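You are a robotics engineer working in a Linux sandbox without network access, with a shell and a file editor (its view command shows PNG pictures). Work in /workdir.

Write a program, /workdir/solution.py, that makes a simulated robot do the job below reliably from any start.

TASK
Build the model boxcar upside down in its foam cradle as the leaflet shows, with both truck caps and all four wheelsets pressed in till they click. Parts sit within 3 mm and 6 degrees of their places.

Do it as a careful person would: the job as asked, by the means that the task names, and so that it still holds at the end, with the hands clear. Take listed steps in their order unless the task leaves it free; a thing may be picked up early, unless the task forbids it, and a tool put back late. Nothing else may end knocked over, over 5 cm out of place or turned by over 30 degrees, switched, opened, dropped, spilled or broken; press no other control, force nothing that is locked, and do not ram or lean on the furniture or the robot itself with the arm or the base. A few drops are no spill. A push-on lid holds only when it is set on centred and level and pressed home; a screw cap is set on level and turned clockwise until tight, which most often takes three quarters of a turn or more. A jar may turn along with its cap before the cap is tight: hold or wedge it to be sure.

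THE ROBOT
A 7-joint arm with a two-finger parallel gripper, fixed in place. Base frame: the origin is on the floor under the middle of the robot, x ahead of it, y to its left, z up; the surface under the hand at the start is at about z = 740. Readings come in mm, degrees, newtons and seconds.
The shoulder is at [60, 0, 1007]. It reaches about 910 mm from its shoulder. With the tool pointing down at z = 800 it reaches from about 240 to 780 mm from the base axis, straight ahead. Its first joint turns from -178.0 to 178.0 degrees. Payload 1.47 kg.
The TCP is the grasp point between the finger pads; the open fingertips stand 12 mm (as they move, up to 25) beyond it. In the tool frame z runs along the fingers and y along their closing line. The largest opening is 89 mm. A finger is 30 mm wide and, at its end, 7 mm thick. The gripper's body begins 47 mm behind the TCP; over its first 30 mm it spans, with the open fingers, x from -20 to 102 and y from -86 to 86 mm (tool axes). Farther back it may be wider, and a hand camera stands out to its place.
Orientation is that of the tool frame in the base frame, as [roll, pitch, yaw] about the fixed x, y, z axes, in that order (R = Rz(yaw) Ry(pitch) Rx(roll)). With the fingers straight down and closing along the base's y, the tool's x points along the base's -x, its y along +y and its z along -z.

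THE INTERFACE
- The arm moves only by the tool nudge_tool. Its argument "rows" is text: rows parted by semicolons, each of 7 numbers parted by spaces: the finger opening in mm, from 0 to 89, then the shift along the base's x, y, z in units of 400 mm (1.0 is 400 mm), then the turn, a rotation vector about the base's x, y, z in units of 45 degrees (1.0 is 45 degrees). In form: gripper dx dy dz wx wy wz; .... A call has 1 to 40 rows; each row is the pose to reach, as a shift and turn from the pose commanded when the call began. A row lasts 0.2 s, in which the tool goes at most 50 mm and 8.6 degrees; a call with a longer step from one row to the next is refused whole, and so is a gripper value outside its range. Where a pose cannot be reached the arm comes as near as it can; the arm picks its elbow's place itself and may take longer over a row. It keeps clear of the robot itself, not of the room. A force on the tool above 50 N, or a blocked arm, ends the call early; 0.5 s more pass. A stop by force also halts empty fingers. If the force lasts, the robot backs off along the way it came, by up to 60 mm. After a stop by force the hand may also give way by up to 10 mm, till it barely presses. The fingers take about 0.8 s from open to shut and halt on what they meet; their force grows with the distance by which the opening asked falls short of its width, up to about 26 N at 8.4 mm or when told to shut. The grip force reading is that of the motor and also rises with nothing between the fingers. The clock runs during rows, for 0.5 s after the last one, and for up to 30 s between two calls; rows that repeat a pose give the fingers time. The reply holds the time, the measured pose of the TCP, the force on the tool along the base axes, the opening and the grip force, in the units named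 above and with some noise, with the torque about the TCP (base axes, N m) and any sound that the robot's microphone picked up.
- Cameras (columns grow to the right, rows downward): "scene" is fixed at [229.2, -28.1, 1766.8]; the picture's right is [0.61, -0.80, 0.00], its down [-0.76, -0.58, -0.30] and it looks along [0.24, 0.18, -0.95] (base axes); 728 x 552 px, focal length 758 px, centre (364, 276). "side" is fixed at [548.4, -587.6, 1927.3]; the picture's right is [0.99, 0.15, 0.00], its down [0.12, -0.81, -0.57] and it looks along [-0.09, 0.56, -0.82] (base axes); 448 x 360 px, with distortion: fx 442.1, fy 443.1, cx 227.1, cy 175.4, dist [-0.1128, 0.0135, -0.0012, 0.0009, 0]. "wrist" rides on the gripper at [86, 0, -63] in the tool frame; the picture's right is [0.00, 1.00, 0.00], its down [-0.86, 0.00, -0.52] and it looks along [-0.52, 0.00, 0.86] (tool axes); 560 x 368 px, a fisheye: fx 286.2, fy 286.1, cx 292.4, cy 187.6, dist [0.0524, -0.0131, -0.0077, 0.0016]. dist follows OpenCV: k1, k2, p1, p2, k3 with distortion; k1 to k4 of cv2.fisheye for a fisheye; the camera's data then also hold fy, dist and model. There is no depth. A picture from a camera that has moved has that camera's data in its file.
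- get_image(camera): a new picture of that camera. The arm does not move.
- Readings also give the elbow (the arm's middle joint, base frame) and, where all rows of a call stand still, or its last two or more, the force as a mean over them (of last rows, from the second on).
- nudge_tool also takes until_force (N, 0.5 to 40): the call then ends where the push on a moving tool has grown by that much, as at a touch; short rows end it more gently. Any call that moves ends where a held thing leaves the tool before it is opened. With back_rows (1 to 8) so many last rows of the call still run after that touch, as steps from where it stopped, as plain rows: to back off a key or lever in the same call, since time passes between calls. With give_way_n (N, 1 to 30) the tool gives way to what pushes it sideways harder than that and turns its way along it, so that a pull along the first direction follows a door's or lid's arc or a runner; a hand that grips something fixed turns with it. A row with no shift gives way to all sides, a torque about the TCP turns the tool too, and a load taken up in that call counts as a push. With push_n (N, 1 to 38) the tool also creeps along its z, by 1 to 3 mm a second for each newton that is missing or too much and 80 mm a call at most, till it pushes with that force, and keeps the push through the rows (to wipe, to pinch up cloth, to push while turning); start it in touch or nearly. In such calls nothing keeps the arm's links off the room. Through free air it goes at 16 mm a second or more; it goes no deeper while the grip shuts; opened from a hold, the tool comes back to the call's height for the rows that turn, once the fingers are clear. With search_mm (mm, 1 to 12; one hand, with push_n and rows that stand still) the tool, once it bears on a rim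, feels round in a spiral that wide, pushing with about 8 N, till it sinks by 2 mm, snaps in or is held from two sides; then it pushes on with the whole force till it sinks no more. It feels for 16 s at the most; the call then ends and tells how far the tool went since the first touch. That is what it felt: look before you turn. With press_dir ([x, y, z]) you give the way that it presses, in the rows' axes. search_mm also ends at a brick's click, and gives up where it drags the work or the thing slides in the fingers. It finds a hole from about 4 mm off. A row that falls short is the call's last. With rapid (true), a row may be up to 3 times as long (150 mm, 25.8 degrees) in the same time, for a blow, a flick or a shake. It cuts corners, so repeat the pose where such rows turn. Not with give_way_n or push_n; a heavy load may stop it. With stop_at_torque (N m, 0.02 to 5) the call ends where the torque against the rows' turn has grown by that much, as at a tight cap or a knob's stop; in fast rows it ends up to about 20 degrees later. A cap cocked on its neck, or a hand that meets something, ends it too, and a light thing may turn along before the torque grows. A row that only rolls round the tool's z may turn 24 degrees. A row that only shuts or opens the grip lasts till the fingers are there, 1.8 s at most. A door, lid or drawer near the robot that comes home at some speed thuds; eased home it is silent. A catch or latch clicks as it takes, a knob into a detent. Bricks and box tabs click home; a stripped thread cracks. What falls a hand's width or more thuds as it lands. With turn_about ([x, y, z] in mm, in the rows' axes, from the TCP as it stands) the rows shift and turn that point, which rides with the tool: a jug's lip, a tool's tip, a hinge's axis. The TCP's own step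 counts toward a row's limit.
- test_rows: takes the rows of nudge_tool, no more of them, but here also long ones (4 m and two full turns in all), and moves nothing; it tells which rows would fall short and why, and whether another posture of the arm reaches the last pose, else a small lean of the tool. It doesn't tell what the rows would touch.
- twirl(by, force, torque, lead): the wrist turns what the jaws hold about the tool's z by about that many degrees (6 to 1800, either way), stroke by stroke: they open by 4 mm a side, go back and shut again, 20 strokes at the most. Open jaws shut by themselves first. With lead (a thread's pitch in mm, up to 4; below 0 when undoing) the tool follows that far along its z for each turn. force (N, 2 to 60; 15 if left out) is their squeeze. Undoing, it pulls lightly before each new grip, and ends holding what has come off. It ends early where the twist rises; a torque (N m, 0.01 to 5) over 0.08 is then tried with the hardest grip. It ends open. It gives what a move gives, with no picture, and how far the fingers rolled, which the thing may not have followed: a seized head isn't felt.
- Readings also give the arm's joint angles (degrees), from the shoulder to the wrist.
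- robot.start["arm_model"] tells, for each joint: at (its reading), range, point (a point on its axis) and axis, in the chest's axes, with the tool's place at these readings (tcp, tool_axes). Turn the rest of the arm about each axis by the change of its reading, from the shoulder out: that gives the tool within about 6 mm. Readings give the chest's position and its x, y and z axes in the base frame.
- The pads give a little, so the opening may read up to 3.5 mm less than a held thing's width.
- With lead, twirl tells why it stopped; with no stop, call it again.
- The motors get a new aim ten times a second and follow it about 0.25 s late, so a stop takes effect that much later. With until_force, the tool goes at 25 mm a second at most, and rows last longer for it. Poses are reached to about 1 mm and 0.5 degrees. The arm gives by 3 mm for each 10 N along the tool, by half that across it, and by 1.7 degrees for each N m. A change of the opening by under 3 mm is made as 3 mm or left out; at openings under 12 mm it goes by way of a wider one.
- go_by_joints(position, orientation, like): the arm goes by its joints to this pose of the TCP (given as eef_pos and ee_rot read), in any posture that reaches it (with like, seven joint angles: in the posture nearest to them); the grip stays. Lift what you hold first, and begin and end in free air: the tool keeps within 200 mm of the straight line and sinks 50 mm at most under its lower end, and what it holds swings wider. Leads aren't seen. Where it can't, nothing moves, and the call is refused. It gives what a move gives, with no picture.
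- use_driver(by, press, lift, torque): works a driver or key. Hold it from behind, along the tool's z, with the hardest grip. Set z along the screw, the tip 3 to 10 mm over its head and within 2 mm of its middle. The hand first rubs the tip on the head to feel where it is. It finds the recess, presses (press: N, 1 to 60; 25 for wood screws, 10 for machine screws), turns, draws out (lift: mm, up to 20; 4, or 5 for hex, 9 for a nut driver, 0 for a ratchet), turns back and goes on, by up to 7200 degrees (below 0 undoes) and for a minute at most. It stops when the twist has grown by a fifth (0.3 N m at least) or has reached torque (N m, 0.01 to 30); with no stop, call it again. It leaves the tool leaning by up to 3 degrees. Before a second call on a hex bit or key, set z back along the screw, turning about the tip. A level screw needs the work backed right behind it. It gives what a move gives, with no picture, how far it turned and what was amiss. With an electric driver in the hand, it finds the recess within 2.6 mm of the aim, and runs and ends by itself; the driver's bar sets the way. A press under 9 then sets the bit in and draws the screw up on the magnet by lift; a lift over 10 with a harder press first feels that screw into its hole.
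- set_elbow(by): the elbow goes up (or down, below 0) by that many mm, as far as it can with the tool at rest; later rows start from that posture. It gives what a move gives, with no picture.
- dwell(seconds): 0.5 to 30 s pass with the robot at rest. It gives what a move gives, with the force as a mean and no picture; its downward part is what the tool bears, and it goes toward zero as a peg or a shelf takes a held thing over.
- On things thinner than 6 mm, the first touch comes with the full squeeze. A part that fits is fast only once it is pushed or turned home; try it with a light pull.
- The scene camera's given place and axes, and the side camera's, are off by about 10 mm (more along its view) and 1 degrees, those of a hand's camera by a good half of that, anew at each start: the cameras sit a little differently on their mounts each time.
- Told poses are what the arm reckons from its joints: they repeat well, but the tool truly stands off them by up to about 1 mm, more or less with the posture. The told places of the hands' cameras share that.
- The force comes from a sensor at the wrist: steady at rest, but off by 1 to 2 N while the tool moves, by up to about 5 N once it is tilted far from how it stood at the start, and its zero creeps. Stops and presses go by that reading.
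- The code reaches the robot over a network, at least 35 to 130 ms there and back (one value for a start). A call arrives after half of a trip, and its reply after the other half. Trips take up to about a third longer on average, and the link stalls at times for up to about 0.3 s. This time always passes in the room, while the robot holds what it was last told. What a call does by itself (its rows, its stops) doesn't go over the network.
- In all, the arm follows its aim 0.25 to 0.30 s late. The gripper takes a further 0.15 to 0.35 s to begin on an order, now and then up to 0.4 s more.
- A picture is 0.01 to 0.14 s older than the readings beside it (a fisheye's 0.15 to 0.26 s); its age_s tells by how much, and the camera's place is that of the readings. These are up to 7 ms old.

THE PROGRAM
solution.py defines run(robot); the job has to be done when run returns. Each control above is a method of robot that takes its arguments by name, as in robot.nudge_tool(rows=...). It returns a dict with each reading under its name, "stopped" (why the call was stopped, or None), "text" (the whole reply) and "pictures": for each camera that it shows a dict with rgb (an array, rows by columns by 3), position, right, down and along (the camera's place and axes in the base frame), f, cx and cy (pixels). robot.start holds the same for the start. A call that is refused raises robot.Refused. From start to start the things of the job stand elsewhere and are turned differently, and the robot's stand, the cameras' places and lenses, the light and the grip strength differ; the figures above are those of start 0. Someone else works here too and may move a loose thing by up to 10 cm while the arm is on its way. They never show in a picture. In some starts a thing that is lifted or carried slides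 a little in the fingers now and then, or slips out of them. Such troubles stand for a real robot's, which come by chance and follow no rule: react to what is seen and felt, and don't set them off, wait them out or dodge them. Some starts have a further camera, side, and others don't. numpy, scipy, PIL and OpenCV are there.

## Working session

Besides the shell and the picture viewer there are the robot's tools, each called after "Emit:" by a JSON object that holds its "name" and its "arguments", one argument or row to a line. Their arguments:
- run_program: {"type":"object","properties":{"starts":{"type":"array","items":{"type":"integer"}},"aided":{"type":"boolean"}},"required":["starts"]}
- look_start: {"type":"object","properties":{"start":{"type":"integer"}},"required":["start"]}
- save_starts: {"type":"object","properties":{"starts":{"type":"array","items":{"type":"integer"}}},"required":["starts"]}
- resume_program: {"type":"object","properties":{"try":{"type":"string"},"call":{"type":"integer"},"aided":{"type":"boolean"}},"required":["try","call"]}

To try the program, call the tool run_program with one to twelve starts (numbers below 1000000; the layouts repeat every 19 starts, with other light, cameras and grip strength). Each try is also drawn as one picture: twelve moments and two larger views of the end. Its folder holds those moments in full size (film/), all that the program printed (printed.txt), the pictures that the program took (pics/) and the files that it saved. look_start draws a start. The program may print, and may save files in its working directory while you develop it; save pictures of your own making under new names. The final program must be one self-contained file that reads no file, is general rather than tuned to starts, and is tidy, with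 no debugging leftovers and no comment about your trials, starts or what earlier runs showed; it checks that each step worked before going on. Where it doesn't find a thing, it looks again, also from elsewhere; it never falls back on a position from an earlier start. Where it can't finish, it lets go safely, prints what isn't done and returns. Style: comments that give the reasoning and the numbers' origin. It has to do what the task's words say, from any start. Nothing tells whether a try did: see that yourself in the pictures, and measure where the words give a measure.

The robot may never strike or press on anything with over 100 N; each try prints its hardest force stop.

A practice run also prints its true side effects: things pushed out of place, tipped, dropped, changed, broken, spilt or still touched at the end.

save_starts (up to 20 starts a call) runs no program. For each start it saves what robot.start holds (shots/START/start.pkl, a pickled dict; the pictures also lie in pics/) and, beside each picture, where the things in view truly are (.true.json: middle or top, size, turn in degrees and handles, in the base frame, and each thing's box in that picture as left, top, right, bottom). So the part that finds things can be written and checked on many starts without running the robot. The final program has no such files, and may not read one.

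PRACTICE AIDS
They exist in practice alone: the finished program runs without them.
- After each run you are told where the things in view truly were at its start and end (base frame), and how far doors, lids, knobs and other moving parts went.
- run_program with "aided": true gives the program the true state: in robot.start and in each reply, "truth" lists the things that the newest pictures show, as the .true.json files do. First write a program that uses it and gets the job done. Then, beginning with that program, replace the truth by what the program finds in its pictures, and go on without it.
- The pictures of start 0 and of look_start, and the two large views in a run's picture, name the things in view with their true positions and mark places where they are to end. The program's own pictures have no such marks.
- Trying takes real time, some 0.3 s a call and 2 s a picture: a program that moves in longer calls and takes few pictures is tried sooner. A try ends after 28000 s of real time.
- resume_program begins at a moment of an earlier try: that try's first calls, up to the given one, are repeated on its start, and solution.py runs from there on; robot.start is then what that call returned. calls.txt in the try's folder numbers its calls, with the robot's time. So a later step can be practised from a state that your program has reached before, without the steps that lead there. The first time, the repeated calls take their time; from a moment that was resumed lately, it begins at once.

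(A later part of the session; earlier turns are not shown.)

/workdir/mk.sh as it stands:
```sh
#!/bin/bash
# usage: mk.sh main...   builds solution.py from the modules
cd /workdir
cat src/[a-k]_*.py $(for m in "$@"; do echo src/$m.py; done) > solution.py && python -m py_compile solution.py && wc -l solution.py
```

```bash
cd /workdir && cat src/k_build.py
```

```text
# ---------------------------------------------------------------- picking up and setting down

TOUCH = 2.0  # N; open fingers fold from about 3 N on their tips


class Picker:
    """Gets a part of the wanted kind into the hand, square and upright."""

    def __init__(self, pilot):
        self.pilot, self.arm, self.bench = pilot, pilot.arm, pilot.bench
        self.grasp, self.opening, self.last_seen = None, None, None

    def pick(self, kind):
        for _ in range(14):
            thing, grasps = self.choose(kind)
            self.last_seen = thing.middle()
            if not grasps:
                self.drag(thing)
            elif self.approach(thing, grasps) and self.close_on(thing):
                if self.grasp.fits:
                    return
                self.set_down()
        raise Trouble(f"the {kind.name} could not be picked up")

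    def choose(self, kind):
        """The loose part of this kind that is surest and easiest to take, and its grasps."""
        if not self.bench.loose(kind):
            search(self.pilot, kind, self.last_seen)
        options = [(thing, ranked_grasps(thing, self.bench)) for thing in self.bench.loose(kind)]
        return min(options, key=lambda option: (option[1][0][0] if option[1] else 250)
                   + 2000 * max(0, 0.5 - option[0].score))

    def confirm(self, thing):
        """Has a close look at the part. Tells whether it still lies where it was last seen."""
        view, before = self.arm.look(), thing.T
        notice(view, self.bench)
        T, agreement = settle(view, thing.kind, thing.T)
        dbg('approach', thing.kind.name, self.grasp, 'moved', untwist(inv(before) @ T), 'agree', round(agreement, 2), thing in self.bench.things)
        if agreement < 0.55 or thing not in self.bench.things:
            self.bench.forget(thing)
            return False
        thing.T = T
        return norm((T - before)[:3, 3]) < 8

    def drag(self, thing):
        """Pulls a part that the jaws can't get round out to open ground."""
        arm, pilot = self.arm, self.pilot
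        if any(map(pilot.travel, itertools.islice(pilot.viewpoints(thing.middle(), 170), 4))):
            arm.jaws(89)
            if not self.confirm(thing):
                return
        for tool, shift in itertools.islice(drags(thing, self.bench), 4):
            if pilot.travel(tool @ flat(z=-12), 0):
                if arm.feel(-18 * UP * abs(tool[2, 2]), TOUCH):
                    # By the arm's give, 1.5 mm further down it bears with about 5 N.
                    arm.go(shifted(arm.aim, -1.5 * UP))
                    arm.go(shifted(arm.aim, shift), 5)
                    thing.T = shifted(thing.T, shift)
                dbg('drag', thing.kind.name, shift, arm.stopped, (arm.tool - tool)[:3, 3])
                arm.rise(30, 8)
                return
        raise Trouble(f"the hand has no room to take the {thing.kind.name}")

    def approach(self, thing, grasps):
        """Hovers over the part and has a close look. Tells whether it still lies ready for that grasp."""
        arm, bench = self.arm, self.bench
        for _, self.grasp, self.opening in grasps:
            hover = self.grasp.tool(thing.T) @ flat(z=-HOVER)
            # Wide open, the fingers hide less.
            wide = self.pilot.gap(Posture(hover), 89, bench.blocks()) > 10
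            if self.pilot.travel(hover, 89 if wide else self.opening):
                break
        else:
            raise Trouble(f"there is no clear way to the {thing.kind.name}")
        return self.confirm(thing) and room_for(self.grasp.tool(thing.T), self.opening, bench.blocks(without=[thing])) > -0.5

    def close_on(self, thing):
        """Goes down round the part, shuts the jaws and lifts. Tells whether the part came along."""
        arm, grasp = self.arm, self.grasp
        # The tips must not be lower than planned at any opening on the way to the grip.
        longest = max(tip_length(width) for width in np.linspace(grasp.grip.width, self.opening, 5))
        goal = grasp.tool(thing.T) @ flat(z=tip_length(grasp.grip.width) - longest)
        way = goal[:3, 2]
        arm.jaws(self.opening)
        arm.go(goal @ flat(z=-26), 10)
        # For a thin part the table is felt for, as the arm may be a millimetre off in height.
        thin = grasp.depth < 4.5 and grasp.grip.floor < 1 and not grasp.rolls
        touched = arm.feel(way * (30 if thin else 26), TOUCH, 1.5)
        short = (goal - arm.tool)[:3, 3] @ way
        dbg('down', touched, round(short, 2))
        if short < 2.5:
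            if touched:
                arm.go(arm.aim @ flat(z=tip_length(self.opening) - longest - 0.7))
            arm.jaws(0)
            dbg('shut', arm.width, grasp.grip.width)
            if grasp.grip.width - 3.5 < arm.width < grasp.span + 2.5:
                self.pilot.held, self.pilot.in_hand = thing, grasp.in_hand
                arm.rise(30, 8)
                return self.holds()
            arm.jaws(self.opening)
        arm.go(goal @ flat(z=-HOVER), 10)
        return False

    def holds(self):
        """Whether the part is still between the fingers. If it isn't, it has to be looked for."""
        pilot = self.pilot
        if pilot.held and self.arm.width < max(1.5, self.grasp.grip.width - 4):
            dbg('LOST', pilot.held.kind.name, apply(inv(self.bench.frame), self.arm.tool[:3, 3]))
            self.last_seen = self.arm.tool[:3, 3]
            print('LOST', pilot.held.kind.name, len(self.arm.robot.log), apply(inv(self.bench.frame), self.arm.tool[:3, 3]))
            self.bench.forget(pilot.held)
            pilot.held = None
        return pilot.held is not None

    def spots(self):
        """Poses of the tool that put the held part on a free spot well within reach, the nearest first."""
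        bench, grasp, thing = self.bench, self.grasp, self.pilot.held
        kind, obstacles = thing.kind, bench.blocks(without=[thing])
        points = bench.cells[::2, ::2].reshape(-1, 3)
        points = points[bench.over_table(points, 60) & (abs(norm((points - SHOULDER)[:, :2]) - 500) < 150)]
        heading = yaw_of(self.arm.aim @ grasp.in_hand)
        for point in sorted(points, key=lambda point: norm(point - self.arm.aim[:3, 3])):
            for turn in sorted(range(-180, 180, 30), key=abs):
                there = Thing(kind, flat(*point, heading + turn) @ flat(*-kind.middle[:2], -kind.low[2]))
                tool = there.T @ grasp.in_part
                if (clearance(placed(flat(z=20), there.blocks()), obstacles) > 20 and abs(Posture(tool).wind) < 140
                        and clearance(there.blocks(), obstacles[1:]) > 20
                        and room_for(tool, grasp.span + 12, obstacles) > 3
                        and any(cost < 12 for cost, _, _ in ranked_grasps(there, bench, 12, [thing]))):
                    yield tool

    def set_down(self):
        """Puts the held part on the table, where there is room for a square and upright grasp."""
        arm, pilot, thing = self.arm, self.pilot, self.pilot.held
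        for tool in itertools.islice(self.spots(), 4):
            if pilot.travel(shifted(tool, 10 * UP)):
                hit = arm.feel(-16 * UP, TOUCH)
                dbg('set down', apply(inv(self.bench.frame), tool[:3, 3]), hit, round((arm.tool - tool)[2, 3], 1), arm.width)
                thing.T, pilot.held = arm.tool @ inv(self.grasp.in_part), None
                arm.jaws(self.grasp.span + 12)
                arm.go(arm.aim @ flat(z=-HOVER), 10)
                self.last_seen = thing.middle()
                self.bench.forget(thing)
                return
            if not self.holds():
                return
        raise Trouble(f"there is no room to set the {thing.kind.name} down")


# ---------------------------------------------------------------- building

class Seat:
    """A part's place: on the body, or in the truck of another seat.

    The lead is how far over its place the part first meets the post, the pins or the slots.
    The side is the end of the body over which the hand's camera stands while the part goes in.
    """

    def __init__(self, kind, local, lead, side, truck=None):
        self.kind, self.local, self.lead, self.side, self.truck = kind, local, lead, side, truck
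        self.thing, self.clicked = None, False

    def pose(self, bench):
        return (self.truck.thing.T if self.truck else bench.body) @ self.local

    def settle(self, seen, bench):
        """Notes how the part was seen to sit. Its hole leaves it half a millimetre of play at most."""
        off = untwist(inv(self.pose(bench)) @ seen)
        self.thing.T = self.pose(bench) @ flat(*off[:2] * min(1, 0.5 / norm(off[:2])), 0, off[5])

    def __str__(self):
        end = "" if self.kind.count == 1 else " at the " + ("left" if self.side < 0 else "right") + " end"
        return self.kind.name + end


def leaflet_steps():
    """The seats in the leaflet's order."""
    def on_posts(kind, z):
        return [Seat(kind, flat(side * POST, 0, z, 90 - 90 * side), POST_HEIGHT - z, side) for side in SIDES]

    trucks = on_posts(TRUCK, PLATE + RING)
    return [Seat(WEIGHT, flat(), 6, -1), Seat(UNDERFRAME, flat(), POST_HEIGHT, -1),
            *on_posts(COUPLER, PLATE), *trucks, *on_posts(CAP, PLATE + RING + BOLSTER),
            *(Seat(WHEELSET, flat(end * SLOT, 0, AXLE), 6.5, truck.side, truck) for truck in trucks for end in SIDES)]


# How far a part may rest over its place when it is let go. A cap goes its last 1.2 mm only as it
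# clicks. With a wheelset, the fingertips meet the side frames 1.7 mm before the pins are down.
SHORTFALL = {CAP: 1.2, WHEELSET: 1.7}


class Builder:
    def __init__(self, pilot):
        self.pilot, self.arm, self.bench = pilot, pilot.arm, pilot.bench
        self.picker, self.seats = Picker(pilot), leaflet_steps()

    def build(self):
        for seat in self.seats:
            for _ in range(5):
                if not seat.thing:
                    self.picker.pick(seat.kind)
                    self.arm.heard.clear()
                    self.put_in(seat)
                if self.check(seat) and (seat.kind not in SHORTFALL or self.click_home(seat)):
                    break
            else:
                raise Trouble(f"the {seat} would not go home")
            snap(self.pilot)
        for seat in self.seats:
            if seat.kind is TRUCK:
                self.square(seat)

    def unfinished(self):
        return [str(seat) for seat in self.seats if not seat.thing or (seat.kind in SHORTFALL and not seat.clicked)]

    # ---- measuring

    def fit_scene(self, view, side, extra):
        """Fits the model so far and one more sighting to a picture, each thing hiding the others."""
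        bench = self.bench
        view.slack = Guess(np.eye(4), [0.7, 0.7, 0.15, 0.05, 0.05, 0.15])
        body = Sighting(view, BODY, Guess(bench.body, [1e-3] * 6))
        parts = {seat: Sighting(view, seat.kind.shape, Guess(seat.thing.T, [0.3, 0.3, 0.05, 0.05, 0.05, 0.3]))
                 for seat in self.seats if seat.thing and seat.kind is not WEIGHT}
        everything = [body, *parts.values(), *extra]
        for sighting in everything:
            sighting.screens = [other for other in everything if other is not sighting]
        # A truck swivels freely on its post, and takes its wheelsets along.
        trucks = [seat for seat in parts if seat.kind is TRUCK and seat.side == side]
        for truck in trucks:
            T = flat(*truck.pose(bench)[:3, 3], yaw_of(truck.thing.T))
            parts[truck].guess = Guess(T, [0.1, 0.1, 0.05, 0.05, 0.05, 3])
            parts[truck].swivel()
            for seat in parts:
                if seat.truck is truck:
                    parts[seat].guess = Guess(parts[truck].guess.T @ seat.local, [0.5, 0.5, 0.5, 1, 0.05, 2])
        fit(everything, [view.slack] + [sighting.guess for sighting in everything], (4, 3, 2, 1.5, 1.5))
        for truck in trucks:
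            if parts[truck].agreement() > 0.5:
                truck.settle(parts[truck].guess.T, bench)
                for seat in parts:
                    if seat.truck is truck:
                        seat.thing.T = seat.pose(bench)
        NOTE.setdefault('fits', []).append((len(self.arm.robot.log), view.slack.T, [(s.guess.T, t.kind.name) for t, s in parts.items()], extra[0].guess.T if extra else None, extra and [k.name for k in KINDS if k.shape is extra[0].shape][0], extra and extra[0].held))
        self.dev = 'slack %s body %.2f truck %s' % (untwist(view.slack.T)[[0, 1, 2, 5]], body.agreement(), [(round(wrap(yaw_of(t.thing.T) - yaw_of(bench.body), 180), 1), round(parts[t].agreement(), 2)) for t in trucks])

    def measure(self, seat):
        """Fits the held part and the model in one picture: the tool's pose as the model sees it."""
        view = self.arm.look()
        held = fit_in_hand(view, seat.kind, self.picker.grasp.in_hand)
        self.fit_scene(view, seat.side, [held])
        dbg('measure', self.dev, 'hand', untwist(inv(self.picker.grasp.in_hand) @ held.guess.T), round(held.agreement(), 2))
        self.pilot.in_hand = held.guess.T
        return view.tool @ view.slack.T

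    # ---- putting a part in

    def tool_at(self, seat):
        """The tool's pose that has the held part in its seat, with the camera beyond the body's end."""
        T, in_hand = seat.pose(self.bench), self.pilot.in_hand
        heading = yaw_of(self.bench.body) + 90 - 90 * seat.side
        if seat.kind is CAP:
            return flat(*T[:3, 3], heading - yaw_of(inv(in_hand))) @ inv(in_hand)
        tools = [T @ flat(yaw=yaw) @ inv(in_hand) for yaw in range(0, 360, seat.kind.period)]
        return min(tools, key=lambda tool: abs(wrap(yaw_of(tool) - heading)))

    def line_up(self, seat):
        """Brings the part to 3 mm over where it may first touch. Returns the way from there into the seat."""
        arm, lags = self.arm, []
        for attempt in range(4):
            arm.follow([arm.aim] * 2)
            if not self.picker.holds():
                return None
            seen = self.measure(seat)
            # In the arm's own reckoning; it settles a few tenths of a millimetre off its aim.
            home = arm.tool @ inv(seen) @ self.tool_at(seat)
            lags.append(untwist(inv(arm.aim) @ arm.tool))
            goal = shifted(home, (seat.lead + 3) * UP) @ twist(-np.mean(lags, axis=0))
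            off = untwist(inv(arm.tool) @ home)
            dbg('off', off)
            reach = max(seat.kind.high[0], 20)
            if attempt and np.hypot(off[0], abs(off[1]) + reach * np.radians(abs(off[5]))) < 0.6:
                break
            # Steps of under half a millimetre are not followed, so each correction comes from above.
            arm.follow([shifted(goal, k * UP) for k in (3, 3, 1.5, 0)])
        return home

    def put_in(self, seat):
        """Carries the held part to its seat and lowers it in. One that won't go in is put back on the table."""
        arm, pilot, picker = self.arm, self.pilot, self.picker
        # It comes in high, as the part may have slid down in the jaws by all of the grip's depth.
        if not pilot.travel(shifted(self.tool_at(seat), (seat.lead + 15) * UP)) and picker.holds():
            raise Trouble(f"there is no clear way to the seat of the {seat}")
        for attempt in range(4):
            home = self.line_up(seat)
            if home is None:
                return
            # A coupler that lands on the post would soon swing in the jaws.
            arm.feel((home - arm.tool)[2, 3] * UP - 3 * UP, TOUCH if seat.kind is COUPLER else 4)
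            short = (arm.tool - home)[2, 3] - SHORTFALL.get(seat.kind, 0)
            dbg('sunk', seat, round(short, 2))
            # Once it is well on the post, a part finds the rest of its way by itself.
            allowed = max(2.2, seat.lead / 2 - 1)
            if short > allowed and attempt and seat.kind not in (WHEELSET, COUPLER) and picker.holds():
                arm.push(8, search_mm=2.5)
                short = (arm.tool - home)[2, 3] - SHORTFALL.get(seat.kind, 0)
                dbg('search', round(short, 2))
                arm.aim = arm.tool
            if not picker.holds():
                return
            if short < allowed:
                seat.thing, pilot.held = pilot.held, None
                seat.thing.T, seat.thing.fitted = seat.pose(self.bench), True
                arm.jaws(picker.grasp.grip.width + 8)
                arm.rise(25, 6)
                return
            arm.go(shifted(arm.aim, ((home - arm.tool)[2, 3] + seat.lead + 6) * UP), 4)
        picker.set_down()

    def over(self, T, side, height):
        """The upright tool over this place of the model, with the camera beyond that end."""
        heading = yaw_of(self.bench.body) + 90 - 90 * side
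        return pose(T[:3, 3] + height * UP, downward(heading + wrap(yaw_of(T) - heading, 180)))

    def check(self, seat):
        """Looks whether the part lies in its seat, and keeps the books on it."""
        T, kind = seat.pose(self.bench), seat.kind
        if not seat.thing and norm((self.picker.last_seen - T[:3, 3])[:2]) > 15:
            return False
        where = self.over(T @ flat(40), -seat.side, 65) if kind is COUPLER else self.over(T, seat.side, 65)
        if not self.pilot.travel(where, 70):
            raise Trouble(f"the {seat} could not be looked at")
        view, thing, seat.thing = self.arm.look(), seat.thing, None
        guess = Guess(T, [0.5, 0.5, 1.5, 1, 0.1 if kind is WHEELSET else 1, 3])
        part = Sighting(view, kind.shape, guess)
        if kind is TRUCK:
            part.swivel()
        self.fit_scene(view, seat.side, [part])
        off = untwist(inv(seat.pose(self.bench)) @ guess.T)
        dbg('check', seat, self.dev, off, round(part.agreement(), 2))
        # Heights are seen only to about 2 mm. A part that has to click is then felt for anyway.
        seen = part.agreement() > 0.5 and norm(off[:3] * [1, 1, 0.7]) < 2.5 and norm(off[3:5]) < 4
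        if seen or thing and kind in SHORTFALL:
            self.bench.forget(thing)
            seat.thing = Thing(kind, seat.pose(self.bench), fitted=True)
            self.bench.things.append(seat.thing)
            if seen:
                seat.settle(guess.T, self.bench)
            return True
        self.bench.forget(thing)
        return False

    # ---- pressing

    def click_home(self, seat):
        """Presses with the shut fingers, which are rigid, harder step by step and no more than to the click."""
        arm, T = self.arm, seat.pose(self.bench)
        if seat.kind is CAP:
            T, top = flat(*T[:3, 3], yaw_of(self.bench.body)), CAP.high[2]
        else:
            # The 30 mm fingertips lie across the axle, moved out from the cap by 7 mm to clear it.
            T, top = T @ flat(7 * np.sign(seat.local[0, 3])), 2.25
        home = self.over(T, seat.side, top + tip_length(0))
        if not (self.pilot.travel(shifted(home, 14 * UP), 0) and arm.feel(-18 * UP, TOUCH)):
            return False
        short = (arm.tool - home)[2, 3]
        for force in np.arange(8, 28, 1.5) if short < 3.5 else ():
            arm.push(force)
            if {"snap", "click"} & set(arm.heard):
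                seat.clicked = True
                break
        dbg('press', seat, round(short, 1), force if short < 3.5 else None, arm.heard, round((arm.tool - home)[2, 3], 1))
        arm.ease_off(32)
        if "pop" in arm.heard and seat.truck:
            # From about 20 N on an axle, the truck levers its cap off.
            cap = next(other for other in self.seats if other.kind is CAP and other.side == seat.side)
            cap.clicked = False
            arm.heard.clear()
            if not self.click_home(cap):
                raise Trouble(f"the {cap} came off")
        return seat.clicked

    def square(self, seat):
        """Turns a truck back in line with the body, by closing the jaws on its side frames."""
        arm = self.arm
        for _ in range(3):
            self.pilot.travel(self.over(seat.pose(self.bench), seat.side, 65), 70)
            self.fit_scene(arm.look(), seat.side, [])
            dbg('final', self.dev)
            if abs(wrap(yaw_of(seat.thing.T) - yaw_of(self.bench.body), 180)) < 2:
                return
            goal = self.over(seat.pose(self.bench), seat.side, 7 + tip_length(48))
            arm.go(shifted(goal, 22 * UP), 10)
            arm.feel(-22 * UP, TOUCH, 2)
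            arm.jaws(44)
            dbg('square', arm.width, arm.force if 0 else '')
            arm.jaws(70)
            arm.rise(30, 8)
```

```bash
cd /workdir && ./mk.sh y5 z_log && cat src/y7.py drops.py t_stray.py
```

```text
2097 solution.py
NAMES = {WEIGHT: 'steel weight', UNDERFRAME: 'underframe', COUPLER: 'knuckle coupler', TRUCK: 'truck frame', CAP: 'truck cap', WHEELSET: 'wheelset'}
def truths(robot, kind):
    out = []
    for cam in ('scene', 'wrist'):
        t = robot.get_image(camera=cam)['truth']
        out += [x for x in (t['things'] if isinstance(t, dict) else t) if x['name'] == NAMES[kind]]
    return out
def run(robot):
    arm = Arm(robot); rng = np.random.default_rng(int(abs(robot.start['eef_pos'][0]) * 10))
    pilot, found = locate_body(arm)
    survey(pilot, found)
    bench = pilot.bench
    NOTE['body'] = bench.body; NOTE['mount'] = arm.mount.T; NOTE['told'] = arm.told_mount; NOTE['leaflet'] = bench.leaflet
    b = Builder(pilot); seats = b.seats
    k = rng.choice([0, 1, 2, 4, 6, 8]); b.seats = seats[:k]; b.square = lambda s: 0
    b.build(); b.seats = seats
    todo = [seats[k]] + [s for s in seats[k + 1:9]]
    dropped = []; NOTE['drops'] = []
    for n, seat in enumerate(todo[:7]):
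        if seat.truck and not seat.truck.thing: seat = Seat(WHEELSET, flat(98, 0, 18), 6.5, 1)
        for t in bench.loose(seat.kind):
            if any(norm(t.middle() - d) < 15 for d in dropped): bench.forget(t)
        if not bench.loose(seat.kind): continue
        try: b.picker.pick(seat.kind)
        except Trouble as e:
            dbg('trouble', e); continue
        others = [t.middle() for t in bench.things if t.kind is seat.kind and t is not pilot.held] + [d for d in dropped]
        pilot.raise_elbow()
        rows = pilot.route(shifted(b.tool_at(seat), (seat.lead + 8) * UP), arm.width)
        if rows is None: return
        if n == 0:
            arm.follow(rows); arm.go(shifted(arm.aim, rng.normal(0, 2.5, 3) * [1, 1, 0])); arm.jaws(arm.width + 12)
        else:
            i = int(rng.uniform(0.2, 0.95) * len(rows))
            arm.follow(rows[:max(0, i - 6)]) if i > 6 else 0
            some = rows[max(0, i - 6):i + 3]
            text = arm.rows(some[:-5]) if len(some) > 5 else ''
            arm.opening = min(89, arm.width + 14)
            text = '; '.join(x for x in (text, arm.rows(some[-5:] + [some[-1]] * 2)) if x)
            arm.note(robot.nudge_tool(rows=text)); arm.aim = arm.tool
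        at = arm.tool[:3, 3].copy(); bench.forget(pilot.held); pilot.held = None
        arm.rise(30)
        state = [(t.kind.name, t.T, t.score, t.fitted) for t in bench.things]
        calls = []
        v = pilot.look_at(at * [1, 1, 0] + bench.level * UP, 260)
        if v: calls.append(len(robot.log))
        T = [t for t in truths(robot, seat.kind) if all(norm(t['centre'] - o) > 8 for o in others)]
        if not T: dbg('gone', seat.kind.name); continue
        t = min(T, key=lambda t: norm(t['centre'] - at)); c = np.array(t['centre']); dropped.append(c)
        if c[2] < 700: dbg('fell', t); continue
        for side in ((0, -0.5, 0.87), (0.45, 0.05, 0.87), (-0.45, 0.05, 0.87)):
            if pilot.look_at(c + rng.normal(0, 6, 3), 180, side=bench.frame[:3, :3] @ unit(np.array(side))): calls.append(len(robot.log))
        NOTE['drops'].append((seat.kind.name, at, t, calls, state))
        dbg('drop', seat.kind.name, apply(inv(bench.frame), at), apply(inv(bench.frame), c), t['tilt'])


from dev import *
import glob
K={k.name:k for k in KINDS}
def drops(pattern='runs/021_*'):
    out=[]
    for f in sorted(glob.glob(pattern)):
        L,b0,V=logviews(f); N=L['note']
        for name,at,t,calls,state in N.get('drops',[]):
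            b=Bench(N['body']); b.leaflet=N['leaflet']; b.things=[Thing(K[n],T,s,fi) for n,T,s,fi in state]
            out.append(dict(run=f,kind=K[name],at=at,truth=t,views=[v for v in V if v.call in calls],bench=b))
    return out
def crop(v,p,r,size=150):
    x,y=v.pixels(np.array(p,float)).astype(int); im=cv2.copyMakeBorder(bgr(v,.8),r,r,r,r,0)[max(y,0):y+2*r,max(x,0):x+2*r]
    return cv2.resize(im,(size,size),interpolation=cv2.INTER_CUBIC) if im.size else np.zeros((size,size,3),'uint8')
def sheet(ims,n):
    ims=ims+[ims[0]*0]*(-len(ims)%n); return np.vstack([np.hstack(ims[k:k+n]) for k in range(0,len(ims),n)])
if __name__=='__main__':
    ims=[]
    for i,d in enumerate(drops()):
        t=d['truth']; print(i,d['run'][-2:],d['kind'].name,apply(inv(d['bench'].frame),d['at']).round(),apply(inv(d['bench'].frame),t['centre']).round(),t['tilt'],len(d['views']))
        im=crop(d['views'][-3],t['centre'],int(norm(d['kind'].high-d['kind'].low)*.8+25),200); cv2.putText(im,str(i),(3,18),0,.6,(0,0,255),2); ims.append(im)
    cv2.imwrite('v/a.png',sheet(ims,8))
from drops import *
import time
D=drops(*sys.argv[2:]); ims=[]
for i in (eval(sys.argv[1]) or range(len(D))):
    d=D[i]; b=d['bench']; t=d['truth']; t0=time.time(); k=d['kind']
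    h=Hunt(k,d['views'][-3:],b); t1=time.time()
    R=[]
    for _ in range(3):
        R.append(h.find(d['at'],150))
        if R[-1][0]>.3: break
    m,th=max(R,key=lambda r:r[0])
    print(i,k.name[-7:],'%.0fs'%(time.time()-t0),[round(float(r[0]),2) for r in R],'askew' if th.askew else 'flat','merit %.2f agree %.2f'%(m,th.score),'err',(th.middle()-t['centre']).round(),'tilt',round(lean_of(th.T)),t['tilt'],'yaw',round(wrap(yaw_of(th.T)-t['yaw'],k.period or 1)),flush=True)
    v=d['views'][-3]; im=draw([Sighting(v,k.shape,Guess(th.T,np.ones(6)))],3,margin=20); im=cv2.resize(im,(200,200),interpolation=cv2.INTER_AREA) if im.size else np.zeros((200,200,3),'uint8'); cv2.putText(im,str(i),(3,18),0,.6,(0,0,255),2); ims.append(im)
cv2.imwrite('v/a.png',sheet(ims,8))
```

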